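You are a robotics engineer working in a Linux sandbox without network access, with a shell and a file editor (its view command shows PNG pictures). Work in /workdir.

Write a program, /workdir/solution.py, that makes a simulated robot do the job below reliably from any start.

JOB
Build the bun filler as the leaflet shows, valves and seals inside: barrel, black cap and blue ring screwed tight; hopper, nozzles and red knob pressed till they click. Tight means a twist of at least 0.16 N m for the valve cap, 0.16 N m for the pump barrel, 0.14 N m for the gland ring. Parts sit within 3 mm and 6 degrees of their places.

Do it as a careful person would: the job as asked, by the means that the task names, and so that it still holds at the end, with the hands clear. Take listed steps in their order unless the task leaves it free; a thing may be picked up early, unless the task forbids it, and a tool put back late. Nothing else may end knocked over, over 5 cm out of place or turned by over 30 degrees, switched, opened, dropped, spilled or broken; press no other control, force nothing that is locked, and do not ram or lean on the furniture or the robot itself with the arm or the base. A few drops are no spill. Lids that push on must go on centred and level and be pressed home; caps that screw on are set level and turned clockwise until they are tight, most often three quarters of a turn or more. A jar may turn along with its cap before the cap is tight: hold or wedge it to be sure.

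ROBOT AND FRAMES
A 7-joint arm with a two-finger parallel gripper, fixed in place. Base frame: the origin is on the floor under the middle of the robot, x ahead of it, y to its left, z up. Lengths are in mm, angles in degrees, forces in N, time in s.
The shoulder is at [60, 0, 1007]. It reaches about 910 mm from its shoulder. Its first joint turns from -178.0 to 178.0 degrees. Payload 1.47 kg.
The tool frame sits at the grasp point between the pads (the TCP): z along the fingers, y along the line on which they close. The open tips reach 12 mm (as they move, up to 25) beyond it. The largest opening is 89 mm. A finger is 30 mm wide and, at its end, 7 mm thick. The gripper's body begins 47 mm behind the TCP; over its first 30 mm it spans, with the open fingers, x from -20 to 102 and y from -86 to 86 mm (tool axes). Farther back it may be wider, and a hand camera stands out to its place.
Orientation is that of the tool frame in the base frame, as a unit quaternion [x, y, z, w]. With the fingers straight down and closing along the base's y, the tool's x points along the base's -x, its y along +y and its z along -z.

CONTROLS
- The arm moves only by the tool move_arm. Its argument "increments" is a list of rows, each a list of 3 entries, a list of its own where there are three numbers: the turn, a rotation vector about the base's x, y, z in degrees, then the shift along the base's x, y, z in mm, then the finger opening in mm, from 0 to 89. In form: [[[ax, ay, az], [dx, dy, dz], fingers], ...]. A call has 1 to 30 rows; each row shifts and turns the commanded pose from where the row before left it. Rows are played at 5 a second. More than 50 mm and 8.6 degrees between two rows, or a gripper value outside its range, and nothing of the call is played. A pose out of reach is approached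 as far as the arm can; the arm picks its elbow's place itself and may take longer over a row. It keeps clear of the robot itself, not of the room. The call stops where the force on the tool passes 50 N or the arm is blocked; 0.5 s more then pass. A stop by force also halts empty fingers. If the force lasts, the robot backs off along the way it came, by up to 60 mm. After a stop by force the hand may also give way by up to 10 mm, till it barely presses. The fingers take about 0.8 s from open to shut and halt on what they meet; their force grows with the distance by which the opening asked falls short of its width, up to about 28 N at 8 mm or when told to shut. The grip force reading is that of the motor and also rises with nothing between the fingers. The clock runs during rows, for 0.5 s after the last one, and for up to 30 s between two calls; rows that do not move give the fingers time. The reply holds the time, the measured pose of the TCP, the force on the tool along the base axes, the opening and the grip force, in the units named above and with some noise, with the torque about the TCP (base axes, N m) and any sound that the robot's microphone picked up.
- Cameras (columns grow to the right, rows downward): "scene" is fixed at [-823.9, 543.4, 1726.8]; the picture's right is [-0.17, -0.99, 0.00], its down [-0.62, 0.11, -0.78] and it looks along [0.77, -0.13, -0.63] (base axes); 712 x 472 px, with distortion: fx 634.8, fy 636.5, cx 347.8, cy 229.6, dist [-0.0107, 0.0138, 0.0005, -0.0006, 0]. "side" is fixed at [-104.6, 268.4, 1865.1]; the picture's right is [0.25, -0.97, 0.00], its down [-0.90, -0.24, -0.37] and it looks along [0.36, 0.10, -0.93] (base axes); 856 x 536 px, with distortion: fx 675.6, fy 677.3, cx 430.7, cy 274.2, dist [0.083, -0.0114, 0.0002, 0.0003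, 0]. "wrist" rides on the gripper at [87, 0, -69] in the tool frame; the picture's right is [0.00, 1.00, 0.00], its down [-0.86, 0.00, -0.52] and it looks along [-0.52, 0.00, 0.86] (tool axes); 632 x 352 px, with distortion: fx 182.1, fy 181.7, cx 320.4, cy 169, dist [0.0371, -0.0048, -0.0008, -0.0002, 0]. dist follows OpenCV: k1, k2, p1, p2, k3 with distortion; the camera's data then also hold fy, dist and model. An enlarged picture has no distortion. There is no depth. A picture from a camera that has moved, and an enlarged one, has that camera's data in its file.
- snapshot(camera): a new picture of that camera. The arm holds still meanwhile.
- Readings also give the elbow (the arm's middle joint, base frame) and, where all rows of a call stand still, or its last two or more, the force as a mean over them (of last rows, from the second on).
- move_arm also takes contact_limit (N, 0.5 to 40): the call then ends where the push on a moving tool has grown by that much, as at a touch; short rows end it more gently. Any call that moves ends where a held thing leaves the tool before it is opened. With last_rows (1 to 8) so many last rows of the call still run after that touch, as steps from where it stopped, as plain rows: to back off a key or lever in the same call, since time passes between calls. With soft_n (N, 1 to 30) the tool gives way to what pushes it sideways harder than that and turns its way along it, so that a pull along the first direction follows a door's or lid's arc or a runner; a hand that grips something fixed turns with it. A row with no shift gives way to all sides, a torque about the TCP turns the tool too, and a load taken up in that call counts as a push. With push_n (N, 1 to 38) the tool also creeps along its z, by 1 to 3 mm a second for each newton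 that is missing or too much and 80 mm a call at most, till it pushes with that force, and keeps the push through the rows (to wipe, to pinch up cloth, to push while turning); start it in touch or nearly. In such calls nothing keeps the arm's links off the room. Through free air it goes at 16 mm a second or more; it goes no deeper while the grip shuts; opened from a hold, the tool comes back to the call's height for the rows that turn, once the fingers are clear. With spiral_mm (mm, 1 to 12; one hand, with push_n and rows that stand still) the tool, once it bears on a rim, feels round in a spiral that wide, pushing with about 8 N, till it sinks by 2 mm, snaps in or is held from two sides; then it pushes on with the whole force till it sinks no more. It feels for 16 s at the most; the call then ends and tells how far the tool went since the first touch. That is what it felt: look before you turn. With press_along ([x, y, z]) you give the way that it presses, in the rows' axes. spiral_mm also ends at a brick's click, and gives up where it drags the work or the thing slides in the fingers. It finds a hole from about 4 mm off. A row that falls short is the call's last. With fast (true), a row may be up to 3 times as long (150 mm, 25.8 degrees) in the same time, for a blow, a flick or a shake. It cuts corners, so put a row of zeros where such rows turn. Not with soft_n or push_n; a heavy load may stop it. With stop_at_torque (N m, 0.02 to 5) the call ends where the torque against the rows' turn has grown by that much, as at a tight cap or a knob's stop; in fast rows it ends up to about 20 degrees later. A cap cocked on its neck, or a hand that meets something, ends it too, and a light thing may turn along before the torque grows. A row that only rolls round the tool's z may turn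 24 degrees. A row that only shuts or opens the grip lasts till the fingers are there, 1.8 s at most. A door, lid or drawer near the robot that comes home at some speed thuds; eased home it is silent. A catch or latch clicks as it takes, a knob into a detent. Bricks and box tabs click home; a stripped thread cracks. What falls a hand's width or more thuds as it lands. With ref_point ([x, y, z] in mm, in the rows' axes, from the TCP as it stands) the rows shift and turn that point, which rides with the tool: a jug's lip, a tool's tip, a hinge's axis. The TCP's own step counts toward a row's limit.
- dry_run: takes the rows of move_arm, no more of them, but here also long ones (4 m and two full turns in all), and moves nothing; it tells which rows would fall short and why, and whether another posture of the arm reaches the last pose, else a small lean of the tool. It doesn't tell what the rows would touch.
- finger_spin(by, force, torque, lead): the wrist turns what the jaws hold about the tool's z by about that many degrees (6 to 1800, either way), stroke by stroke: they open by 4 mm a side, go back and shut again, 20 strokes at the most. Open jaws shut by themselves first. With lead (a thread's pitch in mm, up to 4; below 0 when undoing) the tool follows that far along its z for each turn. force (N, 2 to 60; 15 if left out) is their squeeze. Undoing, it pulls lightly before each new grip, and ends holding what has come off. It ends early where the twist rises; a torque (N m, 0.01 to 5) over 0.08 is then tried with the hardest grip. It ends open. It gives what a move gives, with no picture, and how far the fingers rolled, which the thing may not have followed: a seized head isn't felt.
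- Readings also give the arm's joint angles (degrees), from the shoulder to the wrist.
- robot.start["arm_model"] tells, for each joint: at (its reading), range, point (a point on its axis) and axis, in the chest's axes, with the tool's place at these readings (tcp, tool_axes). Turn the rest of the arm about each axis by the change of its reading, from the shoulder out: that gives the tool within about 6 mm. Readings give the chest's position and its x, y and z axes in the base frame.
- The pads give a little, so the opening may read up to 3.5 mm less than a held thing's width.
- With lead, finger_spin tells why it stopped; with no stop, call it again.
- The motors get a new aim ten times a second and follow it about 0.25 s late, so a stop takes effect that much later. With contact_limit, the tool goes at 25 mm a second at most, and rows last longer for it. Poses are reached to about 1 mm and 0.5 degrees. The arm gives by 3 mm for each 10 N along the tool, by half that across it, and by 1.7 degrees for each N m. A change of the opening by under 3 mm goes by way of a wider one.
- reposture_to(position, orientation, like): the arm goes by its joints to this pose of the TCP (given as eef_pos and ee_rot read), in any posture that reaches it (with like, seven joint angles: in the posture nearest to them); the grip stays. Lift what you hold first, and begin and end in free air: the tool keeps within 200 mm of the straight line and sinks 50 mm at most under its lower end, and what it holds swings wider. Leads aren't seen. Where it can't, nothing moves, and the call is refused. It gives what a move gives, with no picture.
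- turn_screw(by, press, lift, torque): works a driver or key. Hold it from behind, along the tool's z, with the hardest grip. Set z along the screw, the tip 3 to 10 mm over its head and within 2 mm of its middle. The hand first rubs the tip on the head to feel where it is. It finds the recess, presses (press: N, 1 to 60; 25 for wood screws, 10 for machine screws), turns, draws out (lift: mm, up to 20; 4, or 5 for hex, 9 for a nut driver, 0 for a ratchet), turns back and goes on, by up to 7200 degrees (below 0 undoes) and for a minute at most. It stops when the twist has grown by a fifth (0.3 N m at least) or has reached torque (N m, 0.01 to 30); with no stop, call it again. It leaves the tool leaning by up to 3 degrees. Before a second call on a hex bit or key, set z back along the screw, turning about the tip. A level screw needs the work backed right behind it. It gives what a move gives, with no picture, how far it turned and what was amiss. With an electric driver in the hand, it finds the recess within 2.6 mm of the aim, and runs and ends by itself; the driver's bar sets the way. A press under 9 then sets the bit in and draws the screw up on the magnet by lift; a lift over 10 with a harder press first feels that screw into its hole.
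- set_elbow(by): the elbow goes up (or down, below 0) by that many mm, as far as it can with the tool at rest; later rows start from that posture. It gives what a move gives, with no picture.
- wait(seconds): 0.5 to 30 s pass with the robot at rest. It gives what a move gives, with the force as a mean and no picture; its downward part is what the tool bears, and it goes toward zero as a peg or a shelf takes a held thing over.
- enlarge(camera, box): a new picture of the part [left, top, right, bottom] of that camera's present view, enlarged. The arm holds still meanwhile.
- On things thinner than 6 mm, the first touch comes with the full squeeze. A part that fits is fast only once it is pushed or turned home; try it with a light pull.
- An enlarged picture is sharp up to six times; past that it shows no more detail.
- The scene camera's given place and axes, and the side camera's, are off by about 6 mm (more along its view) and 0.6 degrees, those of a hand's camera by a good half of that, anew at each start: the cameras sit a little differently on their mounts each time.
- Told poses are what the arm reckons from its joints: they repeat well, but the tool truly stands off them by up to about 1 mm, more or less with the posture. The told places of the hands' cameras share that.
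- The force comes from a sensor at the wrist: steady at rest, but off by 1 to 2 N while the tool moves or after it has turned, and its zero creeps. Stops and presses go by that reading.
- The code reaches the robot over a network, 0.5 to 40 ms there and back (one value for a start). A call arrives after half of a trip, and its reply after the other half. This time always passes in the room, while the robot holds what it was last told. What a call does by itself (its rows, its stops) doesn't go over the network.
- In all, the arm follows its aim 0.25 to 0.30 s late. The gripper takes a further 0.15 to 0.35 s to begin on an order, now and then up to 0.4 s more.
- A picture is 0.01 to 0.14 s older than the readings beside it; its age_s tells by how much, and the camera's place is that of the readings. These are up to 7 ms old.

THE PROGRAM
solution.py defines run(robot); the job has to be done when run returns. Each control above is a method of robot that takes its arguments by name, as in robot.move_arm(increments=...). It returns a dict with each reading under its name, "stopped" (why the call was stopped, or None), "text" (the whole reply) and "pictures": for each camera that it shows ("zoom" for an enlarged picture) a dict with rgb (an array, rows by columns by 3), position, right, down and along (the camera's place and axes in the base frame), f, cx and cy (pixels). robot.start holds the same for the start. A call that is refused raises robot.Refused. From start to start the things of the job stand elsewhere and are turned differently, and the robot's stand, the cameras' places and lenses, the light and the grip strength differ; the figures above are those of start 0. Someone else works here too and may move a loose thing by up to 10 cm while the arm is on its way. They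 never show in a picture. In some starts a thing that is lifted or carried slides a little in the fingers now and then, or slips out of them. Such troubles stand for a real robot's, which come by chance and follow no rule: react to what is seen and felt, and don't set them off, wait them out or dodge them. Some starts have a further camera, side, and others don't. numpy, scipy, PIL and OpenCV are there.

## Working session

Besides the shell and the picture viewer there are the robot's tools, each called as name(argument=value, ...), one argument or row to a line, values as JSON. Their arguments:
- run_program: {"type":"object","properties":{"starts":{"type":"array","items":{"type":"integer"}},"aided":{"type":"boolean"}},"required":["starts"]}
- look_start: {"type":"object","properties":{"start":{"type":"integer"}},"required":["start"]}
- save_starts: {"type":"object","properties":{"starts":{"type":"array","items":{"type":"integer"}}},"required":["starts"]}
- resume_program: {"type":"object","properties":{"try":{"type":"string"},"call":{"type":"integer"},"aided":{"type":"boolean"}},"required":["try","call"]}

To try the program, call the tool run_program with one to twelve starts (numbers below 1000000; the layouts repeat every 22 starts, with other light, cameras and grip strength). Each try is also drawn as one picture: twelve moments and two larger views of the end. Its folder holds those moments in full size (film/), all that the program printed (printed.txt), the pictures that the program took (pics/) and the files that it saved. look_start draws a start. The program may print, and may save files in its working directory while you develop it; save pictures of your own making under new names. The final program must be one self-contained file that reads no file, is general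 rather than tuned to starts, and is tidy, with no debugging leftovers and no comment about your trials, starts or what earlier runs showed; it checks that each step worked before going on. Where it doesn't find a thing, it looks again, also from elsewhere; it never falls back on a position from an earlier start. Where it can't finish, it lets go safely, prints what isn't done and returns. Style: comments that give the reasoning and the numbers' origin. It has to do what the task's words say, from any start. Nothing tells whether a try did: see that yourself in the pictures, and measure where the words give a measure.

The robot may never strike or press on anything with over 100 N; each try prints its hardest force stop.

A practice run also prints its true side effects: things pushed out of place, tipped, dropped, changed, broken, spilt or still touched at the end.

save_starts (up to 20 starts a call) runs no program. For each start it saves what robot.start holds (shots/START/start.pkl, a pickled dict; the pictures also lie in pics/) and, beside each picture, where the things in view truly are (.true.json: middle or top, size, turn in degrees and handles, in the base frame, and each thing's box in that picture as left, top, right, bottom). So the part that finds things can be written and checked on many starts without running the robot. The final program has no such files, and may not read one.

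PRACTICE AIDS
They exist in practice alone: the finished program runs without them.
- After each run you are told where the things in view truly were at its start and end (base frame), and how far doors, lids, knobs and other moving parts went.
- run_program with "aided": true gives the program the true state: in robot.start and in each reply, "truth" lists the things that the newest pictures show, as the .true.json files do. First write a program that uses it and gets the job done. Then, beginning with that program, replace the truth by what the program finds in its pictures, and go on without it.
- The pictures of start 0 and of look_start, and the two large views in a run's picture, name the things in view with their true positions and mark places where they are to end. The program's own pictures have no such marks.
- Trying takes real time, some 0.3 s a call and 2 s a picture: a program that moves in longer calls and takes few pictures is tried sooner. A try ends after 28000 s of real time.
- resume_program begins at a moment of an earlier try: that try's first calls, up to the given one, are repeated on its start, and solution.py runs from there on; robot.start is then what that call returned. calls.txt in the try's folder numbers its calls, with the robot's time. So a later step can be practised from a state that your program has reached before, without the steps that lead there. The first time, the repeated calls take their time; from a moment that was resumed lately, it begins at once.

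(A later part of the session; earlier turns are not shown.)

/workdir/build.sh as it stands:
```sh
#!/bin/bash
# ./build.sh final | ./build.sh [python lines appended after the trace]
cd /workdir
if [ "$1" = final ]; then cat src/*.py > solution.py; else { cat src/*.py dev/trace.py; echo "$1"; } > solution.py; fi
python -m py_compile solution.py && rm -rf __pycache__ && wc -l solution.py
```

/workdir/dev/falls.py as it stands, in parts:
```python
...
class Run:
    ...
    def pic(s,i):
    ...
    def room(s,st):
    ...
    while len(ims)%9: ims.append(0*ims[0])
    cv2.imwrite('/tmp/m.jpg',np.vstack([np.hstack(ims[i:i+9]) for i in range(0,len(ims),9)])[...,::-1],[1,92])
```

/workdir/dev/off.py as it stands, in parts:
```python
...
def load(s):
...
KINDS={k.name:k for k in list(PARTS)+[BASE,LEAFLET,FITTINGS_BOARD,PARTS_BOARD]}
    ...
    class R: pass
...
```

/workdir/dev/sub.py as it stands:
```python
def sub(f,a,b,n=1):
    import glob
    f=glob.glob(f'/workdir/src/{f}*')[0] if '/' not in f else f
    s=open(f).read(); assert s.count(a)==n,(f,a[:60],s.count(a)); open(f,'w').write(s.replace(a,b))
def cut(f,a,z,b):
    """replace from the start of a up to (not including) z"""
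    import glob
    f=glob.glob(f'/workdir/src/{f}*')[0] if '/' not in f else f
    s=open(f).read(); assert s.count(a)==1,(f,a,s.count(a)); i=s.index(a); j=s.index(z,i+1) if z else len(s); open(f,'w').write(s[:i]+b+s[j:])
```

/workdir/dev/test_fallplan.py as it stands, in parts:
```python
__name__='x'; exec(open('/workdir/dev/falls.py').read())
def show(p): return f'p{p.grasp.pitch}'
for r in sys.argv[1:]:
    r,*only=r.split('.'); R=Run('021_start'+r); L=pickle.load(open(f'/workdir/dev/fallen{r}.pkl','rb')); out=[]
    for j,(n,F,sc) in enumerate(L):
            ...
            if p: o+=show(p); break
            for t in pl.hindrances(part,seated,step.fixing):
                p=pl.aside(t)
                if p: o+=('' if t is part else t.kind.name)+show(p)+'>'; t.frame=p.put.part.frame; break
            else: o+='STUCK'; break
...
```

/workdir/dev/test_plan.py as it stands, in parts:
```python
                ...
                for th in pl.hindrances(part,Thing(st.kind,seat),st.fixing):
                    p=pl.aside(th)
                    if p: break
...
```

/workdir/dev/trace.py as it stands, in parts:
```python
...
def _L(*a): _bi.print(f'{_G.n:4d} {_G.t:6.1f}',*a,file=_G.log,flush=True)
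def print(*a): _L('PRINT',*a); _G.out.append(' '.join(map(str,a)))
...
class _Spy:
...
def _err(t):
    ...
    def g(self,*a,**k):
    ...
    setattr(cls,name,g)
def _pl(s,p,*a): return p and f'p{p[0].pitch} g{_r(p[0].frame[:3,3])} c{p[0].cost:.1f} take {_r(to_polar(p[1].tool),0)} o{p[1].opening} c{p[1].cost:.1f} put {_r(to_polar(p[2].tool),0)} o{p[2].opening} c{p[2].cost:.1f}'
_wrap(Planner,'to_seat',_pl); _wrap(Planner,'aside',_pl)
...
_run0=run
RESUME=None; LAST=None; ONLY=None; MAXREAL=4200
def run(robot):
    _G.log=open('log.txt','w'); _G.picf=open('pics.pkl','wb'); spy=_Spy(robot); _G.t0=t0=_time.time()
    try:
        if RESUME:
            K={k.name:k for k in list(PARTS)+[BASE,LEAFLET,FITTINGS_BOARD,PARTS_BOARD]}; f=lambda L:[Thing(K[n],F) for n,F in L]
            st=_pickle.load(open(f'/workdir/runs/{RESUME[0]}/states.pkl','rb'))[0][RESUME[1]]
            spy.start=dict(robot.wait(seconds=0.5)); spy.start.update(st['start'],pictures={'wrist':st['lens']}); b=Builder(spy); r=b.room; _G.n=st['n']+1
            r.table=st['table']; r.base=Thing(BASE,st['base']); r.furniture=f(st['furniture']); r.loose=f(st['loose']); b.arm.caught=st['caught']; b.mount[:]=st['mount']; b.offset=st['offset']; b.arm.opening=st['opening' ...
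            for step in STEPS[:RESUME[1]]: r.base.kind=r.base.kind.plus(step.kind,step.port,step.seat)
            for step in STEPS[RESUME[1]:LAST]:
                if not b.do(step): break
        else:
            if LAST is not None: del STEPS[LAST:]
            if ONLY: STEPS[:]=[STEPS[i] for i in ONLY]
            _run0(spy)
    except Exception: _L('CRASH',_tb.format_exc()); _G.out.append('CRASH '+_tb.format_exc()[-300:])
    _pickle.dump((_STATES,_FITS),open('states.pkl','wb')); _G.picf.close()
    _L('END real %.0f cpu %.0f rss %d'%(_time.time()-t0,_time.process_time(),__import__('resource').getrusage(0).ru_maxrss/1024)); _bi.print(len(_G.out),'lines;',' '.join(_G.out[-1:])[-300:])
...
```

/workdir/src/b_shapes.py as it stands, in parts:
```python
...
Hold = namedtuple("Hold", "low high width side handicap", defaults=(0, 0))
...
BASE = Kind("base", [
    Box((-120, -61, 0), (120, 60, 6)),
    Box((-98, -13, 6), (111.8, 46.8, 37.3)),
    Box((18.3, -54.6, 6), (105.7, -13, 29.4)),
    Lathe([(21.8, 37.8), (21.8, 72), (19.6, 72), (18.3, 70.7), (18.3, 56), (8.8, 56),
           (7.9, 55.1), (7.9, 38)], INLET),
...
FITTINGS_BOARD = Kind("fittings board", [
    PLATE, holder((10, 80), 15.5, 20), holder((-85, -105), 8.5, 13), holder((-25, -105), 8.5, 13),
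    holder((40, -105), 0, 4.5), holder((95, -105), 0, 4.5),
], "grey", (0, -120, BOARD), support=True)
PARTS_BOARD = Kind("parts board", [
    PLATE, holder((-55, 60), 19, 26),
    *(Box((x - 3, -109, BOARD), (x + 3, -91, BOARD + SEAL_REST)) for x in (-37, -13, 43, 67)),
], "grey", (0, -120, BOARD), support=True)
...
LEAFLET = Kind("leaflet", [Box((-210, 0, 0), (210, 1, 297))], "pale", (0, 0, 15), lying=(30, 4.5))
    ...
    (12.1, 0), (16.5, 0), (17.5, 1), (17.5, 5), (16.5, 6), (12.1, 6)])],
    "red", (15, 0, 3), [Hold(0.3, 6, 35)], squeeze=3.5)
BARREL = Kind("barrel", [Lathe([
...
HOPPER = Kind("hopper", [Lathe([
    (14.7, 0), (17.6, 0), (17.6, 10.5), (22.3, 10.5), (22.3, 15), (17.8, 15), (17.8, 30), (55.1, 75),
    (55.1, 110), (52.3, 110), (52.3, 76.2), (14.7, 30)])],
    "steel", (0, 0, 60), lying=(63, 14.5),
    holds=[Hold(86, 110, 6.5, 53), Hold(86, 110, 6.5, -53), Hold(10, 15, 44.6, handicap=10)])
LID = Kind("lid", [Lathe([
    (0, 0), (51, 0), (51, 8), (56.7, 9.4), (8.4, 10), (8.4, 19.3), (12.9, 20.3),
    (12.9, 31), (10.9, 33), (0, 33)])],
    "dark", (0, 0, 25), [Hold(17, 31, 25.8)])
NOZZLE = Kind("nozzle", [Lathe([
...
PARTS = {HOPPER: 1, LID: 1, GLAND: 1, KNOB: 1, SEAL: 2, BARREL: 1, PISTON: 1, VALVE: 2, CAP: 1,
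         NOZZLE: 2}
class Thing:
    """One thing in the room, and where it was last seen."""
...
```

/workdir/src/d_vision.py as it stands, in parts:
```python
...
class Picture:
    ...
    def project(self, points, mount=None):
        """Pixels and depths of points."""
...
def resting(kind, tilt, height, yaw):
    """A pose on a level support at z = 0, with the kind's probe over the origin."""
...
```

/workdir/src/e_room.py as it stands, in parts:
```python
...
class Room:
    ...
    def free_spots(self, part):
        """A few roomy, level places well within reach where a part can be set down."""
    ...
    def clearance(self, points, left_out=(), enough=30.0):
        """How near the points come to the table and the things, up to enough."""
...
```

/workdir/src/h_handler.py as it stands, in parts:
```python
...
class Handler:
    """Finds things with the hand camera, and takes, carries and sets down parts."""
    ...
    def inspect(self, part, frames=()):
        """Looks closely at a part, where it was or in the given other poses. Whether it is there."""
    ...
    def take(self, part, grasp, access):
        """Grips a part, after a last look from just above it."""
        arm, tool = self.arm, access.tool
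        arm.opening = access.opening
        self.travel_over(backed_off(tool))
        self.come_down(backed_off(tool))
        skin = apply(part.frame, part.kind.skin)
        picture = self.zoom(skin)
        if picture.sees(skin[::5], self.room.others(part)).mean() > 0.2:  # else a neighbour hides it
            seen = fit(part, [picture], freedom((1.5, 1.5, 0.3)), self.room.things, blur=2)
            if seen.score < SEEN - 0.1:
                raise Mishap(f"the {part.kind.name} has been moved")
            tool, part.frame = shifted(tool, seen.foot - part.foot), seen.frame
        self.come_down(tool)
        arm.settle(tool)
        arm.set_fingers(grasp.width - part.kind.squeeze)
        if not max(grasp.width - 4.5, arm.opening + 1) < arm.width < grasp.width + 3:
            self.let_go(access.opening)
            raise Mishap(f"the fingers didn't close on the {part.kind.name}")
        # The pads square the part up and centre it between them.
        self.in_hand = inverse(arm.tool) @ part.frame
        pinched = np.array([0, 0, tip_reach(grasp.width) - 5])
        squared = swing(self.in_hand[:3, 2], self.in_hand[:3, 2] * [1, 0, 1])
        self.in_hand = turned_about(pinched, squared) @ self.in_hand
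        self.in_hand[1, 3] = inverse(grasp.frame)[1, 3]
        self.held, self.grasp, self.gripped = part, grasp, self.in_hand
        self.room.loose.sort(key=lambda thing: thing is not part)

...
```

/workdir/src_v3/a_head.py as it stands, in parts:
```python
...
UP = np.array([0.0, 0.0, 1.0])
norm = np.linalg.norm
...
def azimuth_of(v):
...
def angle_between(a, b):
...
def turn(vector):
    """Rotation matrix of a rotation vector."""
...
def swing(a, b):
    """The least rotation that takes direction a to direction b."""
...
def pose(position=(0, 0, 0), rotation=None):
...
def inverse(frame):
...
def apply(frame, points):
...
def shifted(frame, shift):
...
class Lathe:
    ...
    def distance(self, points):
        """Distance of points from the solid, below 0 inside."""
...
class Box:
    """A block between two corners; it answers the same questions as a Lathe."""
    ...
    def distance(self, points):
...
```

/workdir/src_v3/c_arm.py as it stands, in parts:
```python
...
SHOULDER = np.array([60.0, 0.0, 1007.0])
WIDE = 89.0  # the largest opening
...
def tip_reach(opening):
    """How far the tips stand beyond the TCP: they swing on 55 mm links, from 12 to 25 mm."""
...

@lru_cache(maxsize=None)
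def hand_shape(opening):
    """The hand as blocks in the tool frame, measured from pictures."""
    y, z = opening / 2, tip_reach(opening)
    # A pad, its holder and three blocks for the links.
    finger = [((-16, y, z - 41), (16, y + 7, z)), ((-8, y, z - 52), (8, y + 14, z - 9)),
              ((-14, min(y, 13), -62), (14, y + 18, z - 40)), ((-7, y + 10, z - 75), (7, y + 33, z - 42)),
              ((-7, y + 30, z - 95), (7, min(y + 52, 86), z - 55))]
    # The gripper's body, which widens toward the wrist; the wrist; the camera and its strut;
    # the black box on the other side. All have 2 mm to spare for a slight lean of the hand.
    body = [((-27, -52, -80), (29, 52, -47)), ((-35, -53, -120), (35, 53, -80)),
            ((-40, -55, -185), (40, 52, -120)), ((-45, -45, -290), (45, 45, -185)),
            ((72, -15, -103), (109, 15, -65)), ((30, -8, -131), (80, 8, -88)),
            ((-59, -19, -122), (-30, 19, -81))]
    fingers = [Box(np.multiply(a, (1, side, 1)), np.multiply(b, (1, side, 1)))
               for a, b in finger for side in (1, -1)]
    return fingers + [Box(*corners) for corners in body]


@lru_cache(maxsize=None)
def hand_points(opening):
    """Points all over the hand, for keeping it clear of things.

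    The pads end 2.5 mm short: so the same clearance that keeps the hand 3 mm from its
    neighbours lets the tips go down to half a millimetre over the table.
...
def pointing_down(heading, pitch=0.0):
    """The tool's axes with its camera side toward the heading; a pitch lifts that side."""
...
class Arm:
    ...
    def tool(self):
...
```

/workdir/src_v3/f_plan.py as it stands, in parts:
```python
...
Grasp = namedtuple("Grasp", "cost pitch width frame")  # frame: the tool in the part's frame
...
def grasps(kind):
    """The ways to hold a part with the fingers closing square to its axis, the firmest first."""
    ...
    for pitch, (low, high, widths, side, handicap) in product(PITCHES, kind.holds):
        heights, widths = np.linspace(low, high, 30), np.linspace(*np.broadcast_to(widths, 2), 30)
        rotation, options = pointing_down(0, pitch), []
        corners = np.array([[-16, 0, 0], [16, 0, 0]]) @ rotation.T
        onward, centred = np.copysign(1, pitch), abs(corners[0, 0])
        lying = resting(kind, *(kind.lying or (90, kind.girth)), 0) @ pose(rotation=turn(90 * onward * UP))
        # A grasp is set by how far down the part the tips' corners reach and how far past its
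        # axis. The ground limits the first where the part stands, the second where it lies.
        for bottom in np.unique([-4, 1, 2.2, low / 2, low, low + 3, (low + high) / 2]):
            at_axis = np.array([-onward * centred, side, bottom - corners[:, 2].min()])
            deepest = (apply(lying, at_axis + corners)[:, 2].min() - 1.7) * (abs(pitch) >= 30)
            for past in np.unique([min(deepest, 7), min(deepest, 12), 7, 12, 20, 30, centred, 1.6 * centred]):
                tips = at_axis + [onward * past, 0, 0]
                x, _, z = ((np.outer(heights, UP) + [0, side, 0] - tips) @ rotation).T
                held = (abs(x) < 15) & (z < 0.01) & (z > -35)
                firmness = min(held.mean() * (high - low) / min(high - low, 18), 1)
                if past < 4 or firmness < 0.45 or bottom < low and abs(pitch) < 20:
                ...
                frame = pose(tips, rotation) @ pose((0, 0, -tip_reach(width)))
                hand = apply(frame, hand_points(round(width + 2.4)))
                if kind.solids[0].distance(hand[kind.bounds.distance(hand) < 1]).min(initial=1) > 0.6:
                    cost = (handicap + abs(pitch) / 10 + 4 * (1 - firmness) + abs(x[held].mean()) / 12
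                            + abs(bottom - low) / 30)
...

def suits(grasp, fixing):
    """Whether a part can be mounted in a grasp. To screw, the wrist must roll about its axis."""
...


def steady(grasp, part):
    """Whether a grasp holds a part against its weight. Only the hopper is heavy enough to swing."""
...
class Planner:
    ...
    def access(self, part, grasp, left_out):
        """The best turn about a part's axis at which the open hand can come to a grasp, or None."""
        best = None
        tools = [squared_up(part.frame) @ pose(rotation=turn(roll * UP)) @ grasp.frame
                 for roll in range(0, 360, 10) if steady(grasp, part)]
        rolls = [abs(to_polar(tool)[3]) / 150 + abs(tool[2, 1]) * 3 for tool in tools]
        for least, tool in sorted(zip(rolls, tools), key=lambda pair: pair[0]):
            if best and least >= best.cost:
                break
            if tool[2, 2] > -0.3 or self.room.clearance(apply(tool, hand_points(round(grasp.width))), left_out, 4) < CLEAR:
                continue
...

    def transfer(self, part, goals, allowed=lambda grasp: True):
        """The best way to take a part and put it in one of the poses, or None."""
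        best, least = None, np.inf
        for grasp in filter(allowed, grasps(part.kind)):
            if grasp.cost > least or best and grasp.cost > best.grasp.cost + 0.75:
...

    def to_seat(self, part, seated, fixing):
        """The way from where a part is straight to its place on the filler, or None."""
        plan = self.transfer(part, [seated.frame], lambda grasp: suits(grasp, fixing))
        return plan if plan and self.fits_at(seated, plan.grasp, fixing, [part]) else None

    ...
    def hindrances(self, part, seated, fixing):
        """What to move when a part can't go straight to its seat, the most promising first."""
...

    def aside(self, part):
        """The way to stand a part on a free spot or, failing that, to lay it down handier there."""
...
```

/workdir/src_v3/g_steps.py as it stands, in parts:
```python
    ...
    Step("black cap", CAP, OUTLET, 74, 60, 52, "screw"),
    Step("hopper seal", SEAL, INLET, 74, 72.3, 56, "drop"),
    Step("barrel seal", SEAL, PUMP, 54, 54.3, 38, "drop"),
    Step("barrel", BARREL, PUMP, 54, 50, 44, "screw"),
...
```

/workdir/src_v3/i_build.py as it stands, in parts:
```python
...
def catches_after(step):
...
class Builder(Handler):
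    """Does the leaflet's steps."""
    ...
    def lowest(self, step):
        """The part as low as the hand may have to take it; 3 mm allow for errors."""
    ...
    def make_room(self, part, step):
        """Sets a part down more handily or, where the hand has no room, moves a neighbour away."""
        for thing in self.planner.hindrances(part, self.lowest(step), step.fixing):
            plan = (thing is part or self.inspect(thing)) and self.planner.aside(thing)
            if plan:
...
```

```bash
cd /workdir && cat > /tmp/v.py <<'EOF'
__name__='x'; exec(open('/workdir/dev/falls.py').read())
ims=[]
for a in sys.argv[1:]:
    r,j=a.split('.'); R=Run('021_start'+r); n,F,sc=pickle.load(open(f'/workdir/dev/fallen{r}.pkl','rb'))[int(j)]; t=Thing(KINDS[n],F)
    p=max((R.pic(i) for i in R.F[-1][2]),key=lambda p:-norm(p.project(t.middle)[0]-p.size/2)); c,d=p.project(t.middle); h=110*p.focal/d; k=150/h
    im=cv2.warpAffine(p.raw,np.array([[k,0,150-c[0]*k],[0,k,150-c[1]*k]]),(300,300),flags=cv2.INTER_CUBIC); cv2.putText(im,a,(2,14),0,.5,(255,255,0),1); ims.append(im)
while len(ims)%4: ims.append(0*ims[0])
cv2.imwrite('/tmp/m.jpg',np.vstack([np.hstack(ims[i:i+4]) for i in range(0,len(ims),4)])[...,::-1],[1,92])
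for k in PARTS: print(k.name,len(grasps(k)),sorted({g.pitch for g in grasps(k)}))
EOF
python /tmp/v.py 46.11 49.2 49.12 51.2 51.8 58.7 53.3 53.7 53.8 53.10 61.5
```

```text
hopper 89 [-30, -20, -6, 0, 3, 6, 20, 30, 50, 60, 68, 90, 95, 100, 105, 110, 125, 135]
lid 64 [-40, -30, -20, -12, -6, 0, 3, 6, 12, 20, 30, 40, 50, 60, 68, 90]
blue ring 187 [-40, -30, -20, -12, -6, 0, 3, 6, 12, 20, 30, 40, 50, 60, 68, 90, 110, 125, 135]
red knob 175 [-40, -30, -20, -12, -6, 0, 3, 6, 12, 20, 30, 40, 50, 60, 68, 90, 110, 125, 135]
seal 151 [-40, -30, -20, -12, -6, 0, 3, 6, 12, 20, 30, 40, 50, 60, 68, 90, 110, 125, 135]
barrel 123 [-40, -30, -20, -12, -6, 0, 3, 6, 12, 20, 30, 40, 50, 60, 68, 90, 110, 125, 135]
piston 158 [-40, -30, -20, -12, -6, 0, 3, 6, 12, 20, 30, 40, 50, 60, 68, 90, 110, 125, 135]
valve 64 [-40, -30, -20, -12, -6, 0, 3, 6, 12, 20, 30, 40, 50, 60, 68, 90, 110, 125, 135]
black cap 169 [-40, -30, -20, -12, -6, 0, 3, 6, 12, 20, 30, 40, 50, 60, 68, 90, 110, 125, 135]
nozzle 123 [-40, -30, -20, -12, -6, 0, 3, 6, 12, 20, 30, 40, 50, 60, 68, 90, 110, 125, 135]
```

View /tmp/m.jpg

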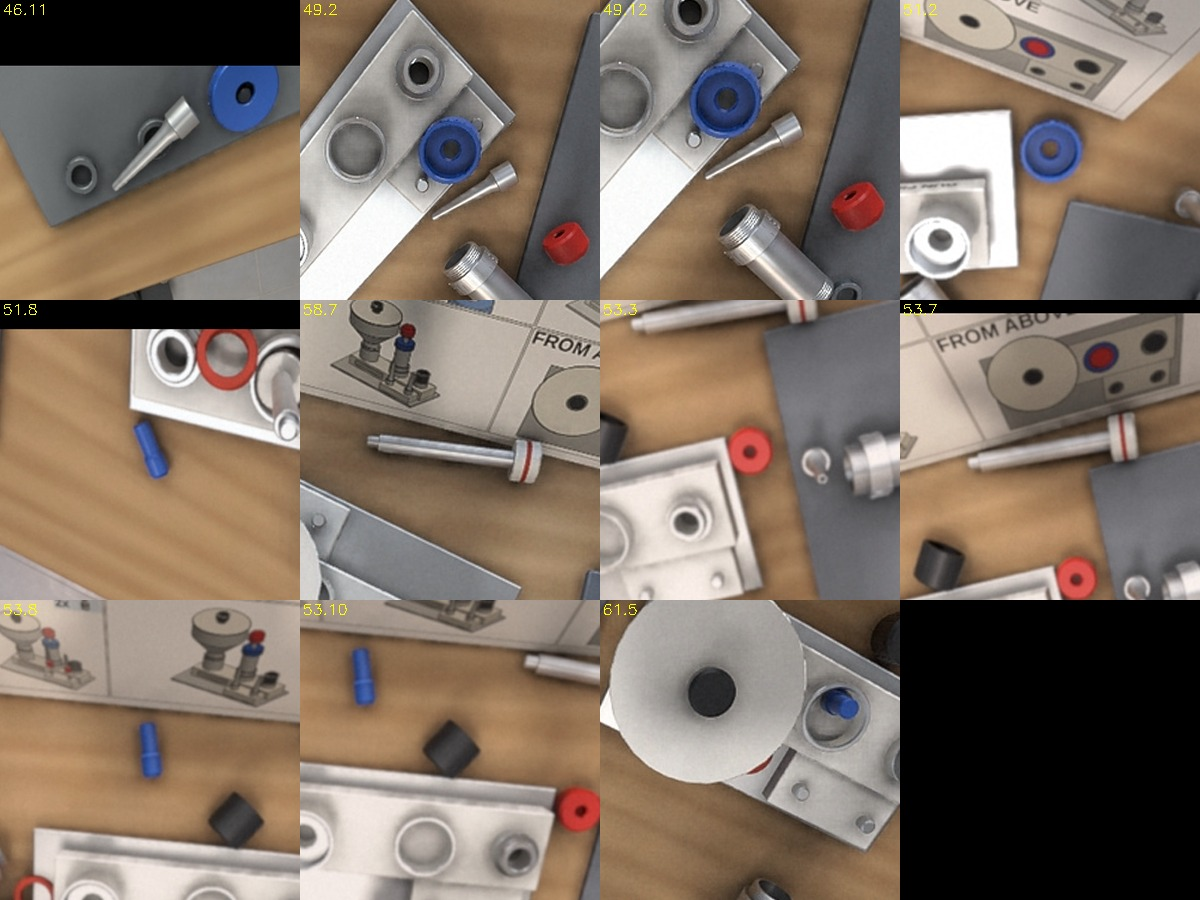

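```bash
cd /workdir; python - <<'EOF'
exec(open('dev/sub.py').read())
sub('f_','''def suits(grasp, fixing):''','''@lru_cache(maxsize=None)
def makeshifts(kind):
    """Ways to pinch a part anywhere, across its axis or end to end, to get it out of a corner."""
    heights = np.linspace(3, kind.height - 3, int(kind.height / 15) + 1 + (kind.height > 10))
    places = [(pitch, pose(height * UP, pointing_down(0, pitch)))
              for pitch in range(-165, 181, 15) for height in heights]
    places.append((90, pose((kind.girth - 9, 0, 0), pointing_down(90) @ turn([90, 0, 0]))))
    ways = []
    for (pitch, place), side, past in product(places, (0, 11, -11), (9, 4.5)):
        tips = place @ pose((side, 0, past))
        skin = apply(inverse(tips), kind.skin)
        skin = skin[Box((-16, -60, -41), (16, 60, 0)).distance(skin) < 0]
        low, high = skin[:, 1].min(), skin[:, 1].max()
        frame = tips @ pose((0, (low + high) / 2, -tip_reach(min(high - low, WIDE))))
        # Each pad has to bear with its face, 3 mm or more from its edges.
        faced = skin[(abs(skin[:, 0]) < 13) & (skin[:, 2] < -3)]
        bearing = [faced[abs(faced[:, 1] - y) < 0.5] for y in (low, high)]
        if high - low < 50 and all(map(len, bearing)) and keeps_off(kind, frame, high - low):
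            lever = (np.vstack(bearing).mean(0) - apply(inverse(tips), kind.middle))[::2]
            ways.append(Grasp(norm(lever) / 25 + abs(side) / 20 + (9 - past) / 5, pitch, high - low, frame))
    return sorted(ways, key=lambda grasp: grasp.cost) * (kind is not HOPPER)  # that one is too heavy


def suits(grasp, fixing):''')
sub('f_','''                hand = apply(frame, hand_points(round(width + 2.4)))
                if kind.solids[0].distance(hand[kind.bounds.distance(hand) < 1]).min(initial=1) > 0.6:
''','''                if keeps_off(kind, frame, width):
''')
sub('f_','''@lru_cache(maxsize=None)
def grasps(kind):''','''def keeps_off(kind, frame, width):
    """Whether, in a grasp, nothing of the hand but the pads touches the part."""
    hand = apply(frame, hand_points(round(width + 2.4)))
    return kind.solids[0].distance(hand[kind.bounds.distance(hand) < 1]).min(initial=1) > 0.6


@lru_cache(maxsize=None)
def grasps(kind):''')
sub('f_','''    def transfer(self, part, goals, allowed=lambda grasp: True):
        """The best way to take a part and put it in one of the poses, or None."""
        best, least = None, np.inf
        for grasp in filter(allowed, grasps(part.kind)):''','''    def transfer(self, part, goals, choice):
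        """The best of some grasps to take a part and put it in one of the poses, or None."""
        best, least = None, np.inf
        for grasp in choice:''')
sub('f_','''        plan = self.transfer(part, [seated.frame], lambda grasp: suits(grasp, fixing))''','''        plan = self.transfer(part, [seated.frame], [grasp for grasp in grasps(part.kind) if suits(grasp, fixing)])''')
cut('f_','    def aside(self, part):',None,'''    def laid_down(self, part, tilt, spots):
        """Poses in which a part has room on the spots at that tilt."""
        height = -apply(resting(part.kind, tilt, 0, 0), part.kind.skin)[:, 2].min()
        # With its top more or less toward the robot it is the easiest to stand up from there.
        for spot, skew in product(spots, (70, -70, 100, -100, 30, -30)):
            goal = shifted(resting(part.kind, tilt, height, azimuth_of(spot - SHOULDER) + 90 + skew), spot)
            if self.room.clearance(apply(goal, part.kind.skin) + 3 * UP, [part], 3) > 1:
                yield goal

    def aside(self, part, anyhow):
        """The way to stand a part on a free spot or, failing that, to lay it down handier there.

        anyhow: in a makeshift grasp, and if need be tilted as it is.
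        """
        kind, spots = part.kind, self.room.free_spots(part)
        choice = makeshifts(kind) if anyhow else grasps(kind)
        plan = self.transfer(part, [pose(spot) for spot in spots], [grasp for grasp in choice if abs(grasp.pitch) < 90])
        if not plan and kind.lying:
            handy = (goal for goal in self.laid_down(part, kind.lying[0], spots)
                     if any(self.access(Thing(kind, goal), grasp, [part])
                            for grasp in grasps(kind) if 30 <= grasp.pitch < 90))
            plan = self.transfer(part, list(islice(handy, 10)), choice)
        if not plan and anyhow:  # the lid, held by its rim, is stood on its edge and settles by itself
            tilt = 30 if kind is LID else angle_between(part.axis, UP)
            plan = self.transfer(part, list(self.laid_down(part, tilt, spots)), choice)
        return plan
''')
sub('i_','''        for thing in self.planner.hindrances(part, self.lowest(step), step.fixing):
            plan = (thing is part or self.inspect(thing)) and self.planner.aside(thing)''','''        for anyhow, thing in product((False, True), self.planner.hindrances(part, self.lowest(step), step.fixing)):
            plan = (thing is part or self.inspect(thing)) and self.planner.aside(thing, anyhow)''')
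sub('h_','''        squared = swing(self.in_hand[:3, 2], self.in_hand[:3, 2] * [1, 0, 1])''','''        end_to_end = abs(grasp.frame[2, 1]) > 0.5
        squared = swing(self.in_hand[:3, 2], self.in_hand[:3, 2] * ([0, 1, 0] if end_to_end else [1, 0, 1]))''')
sub('/workdir/dev/test_fallplan.py','''            for t in pl.hindrances(part,seated,step.fixing):
                p=pl.aside(t)
                if p: o+=('' if t is part else t.kind.name)+show(p)+'>'; t.frame=p.put.part.frame; break''','''            for ah,t in product((False,True),pl.hindrances(part,seated,step.fixing)):
                t0=time.time(); p=pl.aside(t,ah)
                if p: o+=('' if t is part else t.kind.name)+f'M(w{p.grasp.width:.0f} c{p.grasp.cost:.1f} {time.time()-t0:.0f}s)'*ah+show(p)+'>'; t.frame=p.put.part.frame; break''')
sub('/workdir/dev/test_plan.py','pl.aside(th)','pl.aside(th,False)')
EOF
python - <<'EOF'
exec(open('/workdir/dev/off.py').read())
print(np.round(pointing_down(90) @ turn([90, 0, 0]),2))
for k in PARTS:
    t=time.time(); m=makeshifts(k); print(k.name,len(m),sorted({round(g.width) for g in m}),sum(abs(g.frame[2,1])>.5 for g in m),round(time.time()-t,1))
EOF
printf '%s\n' 46.11 49.2.12 51.2.8 58.7 53.3.7 53.8.10 61.5 | timeout 570 xargs -P2 -n1 python dev/test_fallplan.py
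```

```text
[[ 0.  0. -1.]
 [ 1. -0.  0.]
 [ 0. -1. -0.]]
hopper 0 [] 0 1.1
lid 104 [10, 26] 6 0.3
blue ring 438 [16, 44] 6 0.2
red knob 401 [25, 32] 6 0.2
seal 150 [6, 35] 6 0.1
barrel 744 [35, 43] 0 0.9
piston 1061 [8, 12, 28] 0 1.0
valve 524 [12, 15, 36] 6 0.2
black cap 582 [30, 33] 6 0.3
nozzle 731 [6, 7, 8, 9, 10, 11, 12, 20] 0 0.4
46 11nozzle94@21r506:M(w9 c1.1 6s)p-45>p0
51 2ring179@8r553:M(w44 c1.2 59s)p150>p50>p0 8valve94@7r450:M(w15 c1.3 28s)p90>p-40>p0
58 7piston95@10r764:M(w12 c1.7 60s)p-90>p-40>p0
49 2ring165@42r619:M(w44 c0.8 75s)p-105>p-40>p0 12nozzle97@7r611:M(w20 c2.3 152s)p-120>p60>p0
53 3knob177@12r582:M(w32 c1.2 71s)p-120>p-30 7piston95@10r681:STUCK
53 8valve94@7r635:M(w15 c2.0 33s)p105>p60>p0 10cap90@16r618:M(w33 c0.3 57s)p-90>p60>p0
61 5seal11@14r554:STUCK
```

```bash
cd /workdir && python - <<'EOF'
exec(open('dev/sub.py').read())
sub('b_','[Hold(0.3, 6, 35)]','[Hold(-0.8, 6, 35)]')
sub('g_','74, 72.3, 56','74, 73.3, 56'); sub('g_','54, 54.3, 38','54, 55.3, 38')
sub('f_','[-4, 1, 2.2, low / 2, low, low + 3, (low + high) / 2]','[-4, 1, 2.2, abs(low) / 2, low, low + 3, (low + high) / 2]')
sub('b_','"steel"','"neutral"',4); sub('b_','"dark", (0, 0, 25)','"neutral", (0, 0, 12)'); sub('d_','"steel"','"neutral"'); sub('e_','"steel"','"neutral"')
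sub('f_','''                 for roll in range(0, 360, 10) if steady(grasp, part)]
''','''                 for roll in range(0, 360, 10) if steady(grasp, part)]
        tools = [tool for tool in tools if tool[2, 2] < -0.3]  # any flatter, the wrist would meet the table
''')
sub('f_','''            if tool[2, 2] > -0.3 or self.room.clearance(''','''            if self.room.clearance(''')
sub('/workdir/dev/trace.py','''        else:
            if LAST is not None''','''        else:
            if FRESH:
                st=_pickle.load(open(f'/workdir/runs/{FRESH}/states.pkl','rb'))[0][0]
                spy.start=dict(robot.wait(seconds=0.5)); spy.start.update(st['start'],pictures={'wrist':st['lens']})
                def know(b):
                    K={k.name:k for k in list(PARTS)+[BASE,LEAFLET,FITTINGS_BOARD,PARTS_BOARD]}; r=b.room
                    r.table=st['table']; r.base=Thing(BASE,st['base']); r.furniture=[Thing(K[n],F) for n,F in st['furniture']]; b.mount[:]=st['mount']; b.offset=st['offset']; b.surveys=1
                    r.loose=[Thing(K[n],F,sc) for n,F,sc in _pickle.load(open(f'/workdir/dev/fallen{FRESH[-2:]}.pkl','rb')) if sc>.5]
                Handler.get_to_know_room=know
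            if GO_ON:
                do=Builder.do; Builder.do=lambda s,step: do(s,step) or print('FAILED STEP',step.name) or setattr(s.arm,'caught',catches_after(step)) or True
            if LAST is not None''')
sub('/workdir/dev/trace.py','RESUME=None;','RESUME=None; FRESH=None; GO_ON=False;')
sub('/workdir/dev/trace.py',"f'p{p[0].pitch} g","f'p{p[0].pitch} w{p[0].width:.0f} tilt {angle_between(p[2].part.axis,UP):.0f} g")
EOF
printf '%s\n' 49 51 52 53 | timeout 570 xargs -P2 -n1 python dev/test_fallen.py; ./build.sh "FRESH='021_start51'; GO_ON=True; ONLY=[2,4,5,7,9,10]; MAXREAL=2400"
```

```text
51 hopper 65 lid 52(BAD 6mm 169/154 at [620. 313. 754.]) ring 70 knob 66 seal 73,55(BAD 2mm 23/32 at [486. 304. 794.]) barrel 64 piston 68 [27s] valve 54 MISSING cap 65(BAD 1mm 1/180 at [521. 325. 786.]) nozzle 59,52
49 hopper 66 lid 67 [31s] ring 61 knob 62 seal 66,49(BAD 779mm 108/24 at [-506.  638.  757.]) barrel 65 [15s] piston 69 valve 64,59 cap 59 nozzle 58,57
52 hopper 70 lid 52(BAD 13mm 4/180 at [574. 589. 769.]) ring 72 knob 61 seal 73,51(BAD 550mm 117/180 at [ 24. 968. 756.]) barrel 61 piston 67 valve 61,60 cap 70(BAD 3mm 1/180 at [409. 154. 757.]) nozzle 64,51(BAD 248mm 47/96 at [441. 365. 763.]) [21s]
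53 hopper 56 lid 74 ring 66 knob 58 seal 74,59 barrel 54 piston 69 valve 61,57 cap 60 nozzle 61,55
2095 solution.py
```

```bash
cd /workdir && cat >> dev/trace.py <<'EOF'
def no_mount():
    class Ready(Exception): pass
    def mount(s,part,*a): _L('READY',part.kind.name,_err(part)); s.room.loose.sort(key=lambda t:t is part); raise Ready
    Builder.mount_part=mount; do=Builder.do
    def do2(s,step):
        try: return do(s,step)
        except Ready: return True
    Builder.do=do2
EOF
./build.sh "FRESH='021_start51'; GO_ON=True; ONLY=[2,4,7,10]; MAXREAL=1500; no_mount()"; tail -3 runs/021_start51/calls.txt
```

```text
2103 solution.py
480 584.2 s dry_run
481 586.1 s move_arm
482 587.1 s move_arm
```

resume_program(
  try="021_start51",
  call=482,
  aided=true,
)

```text
start 51: the program ran to its end; ended at 1717 s after 828 calls; force stops 0; side effects: filler valve0 on the floor; filler barrel was dropped, not set down; filler piston was dropped, not set down; filler lid was dropped, not set down; picture: runs/022_start51/film.png
truly, at the start (base frame, mm): bun filler base middle [517.0, 254.0, 776.0], turned 111.0 degrees; poppet valve middle [334.0, 165.0, 758.0], turned -16.0 degrees; sealing ring middle [349.0, 574.0, 758.0], turned -81.0 degrees; poppet valve middle [344.0, 271.0, 758.0], turned -36.0 degrees; sealing ring middle [361.0, 495.0, 758.0], turned -81.0 degrees; pump piston middle [525.0, -40.0, 810.0], turned -86.0 degrees; hopper lid middle [503.0, 534.0, 764.0], turned 10.0 degrees; filling nozzle middle [372.0, -2.0, 785.0], turned 118.0 degrees; filling nozzle middle [545.0, -146.0, 785.0], turned -155.0 degrees; valve cap middle [473.0, -66.0, 763.0], turned -145.0 degrees; pump barrel middle [347.0, 80.0, 793.0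], turned -119.0 degrees; gland ring middle [634.0, -20.0, 748.0], turned -133.0 degrees; plunger knob middle [707.0, 9.0, 753.0], turned 142.0 degrees; custard hopper middle [587.0, 710.0, 795.0], turned 9.0 degrees; grey fittings board middle [444.0, -36.0, 749.0], turned -86.0 degrees
truly, at the end (base frame, mm): bun filler base middle [517.0, 254.0, 776.0], turned 111.0 degrees; poppet valve middle [-399.0, 947.0, 7.0], turned -166.0 degrees; sealing ring middle [409.0, 506.0, 751.0], turned -95.0 degrees; poppet valve middle [400.0, 320.0, 747.0], turned -40.0 degrees; sealing ring middle [486.0, 303.0, 796.0], turned -92.0 degrees; pump piston middle [521.0, 480.0, 810.0], turned -27.0 degrees; hopper lid middle [617.0, 311.0, 760.0], turned 166.0 degrees; filling nozzle middle [399.0, 23.0, 785.0], turned 153.0 degrees; filling nozzle middle [501.0, 60.0, 785.0], turned -157.0 degrees; valve cap middle [341.0, 380.0, 755.0], turned 17.0 degrees; pump barrel middle [437.0, 164.0, 760.0], turned -35.0 degrees; gland ring middle [501.0, -120.0, 756.0], turned -90.0 degrees; plunger knob middle [581.0, 421.0, 753.0], turned -27.0 degrees; custard hopper middle [587.0, 710.0, 795.0], turned 9.0 degrees; bun filler leaflet middle [738.0, 292.0, 873.0], turned -92.0 degrees; grey parts board middle [451.0, 565.0, 749.0], turned -81.0 degrees
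2 lines; om"]
           ~~~~~~~~~~~~~~~~~~^^^^^^^^^^^^^^^^^^^^^^^^^^^^^^^^^^^^^^^^^^^^^^^^^^^
  File "solution.py", line 1976, in call
    if _time.time()-_G.t0>MAXREAL: raise RuntimeError('dev time limit')
                                   ^^^^^^^^^^^^^^^^^^^^^^^^^^^^^^^^^^^^
RuntimeError: dev time limit
```

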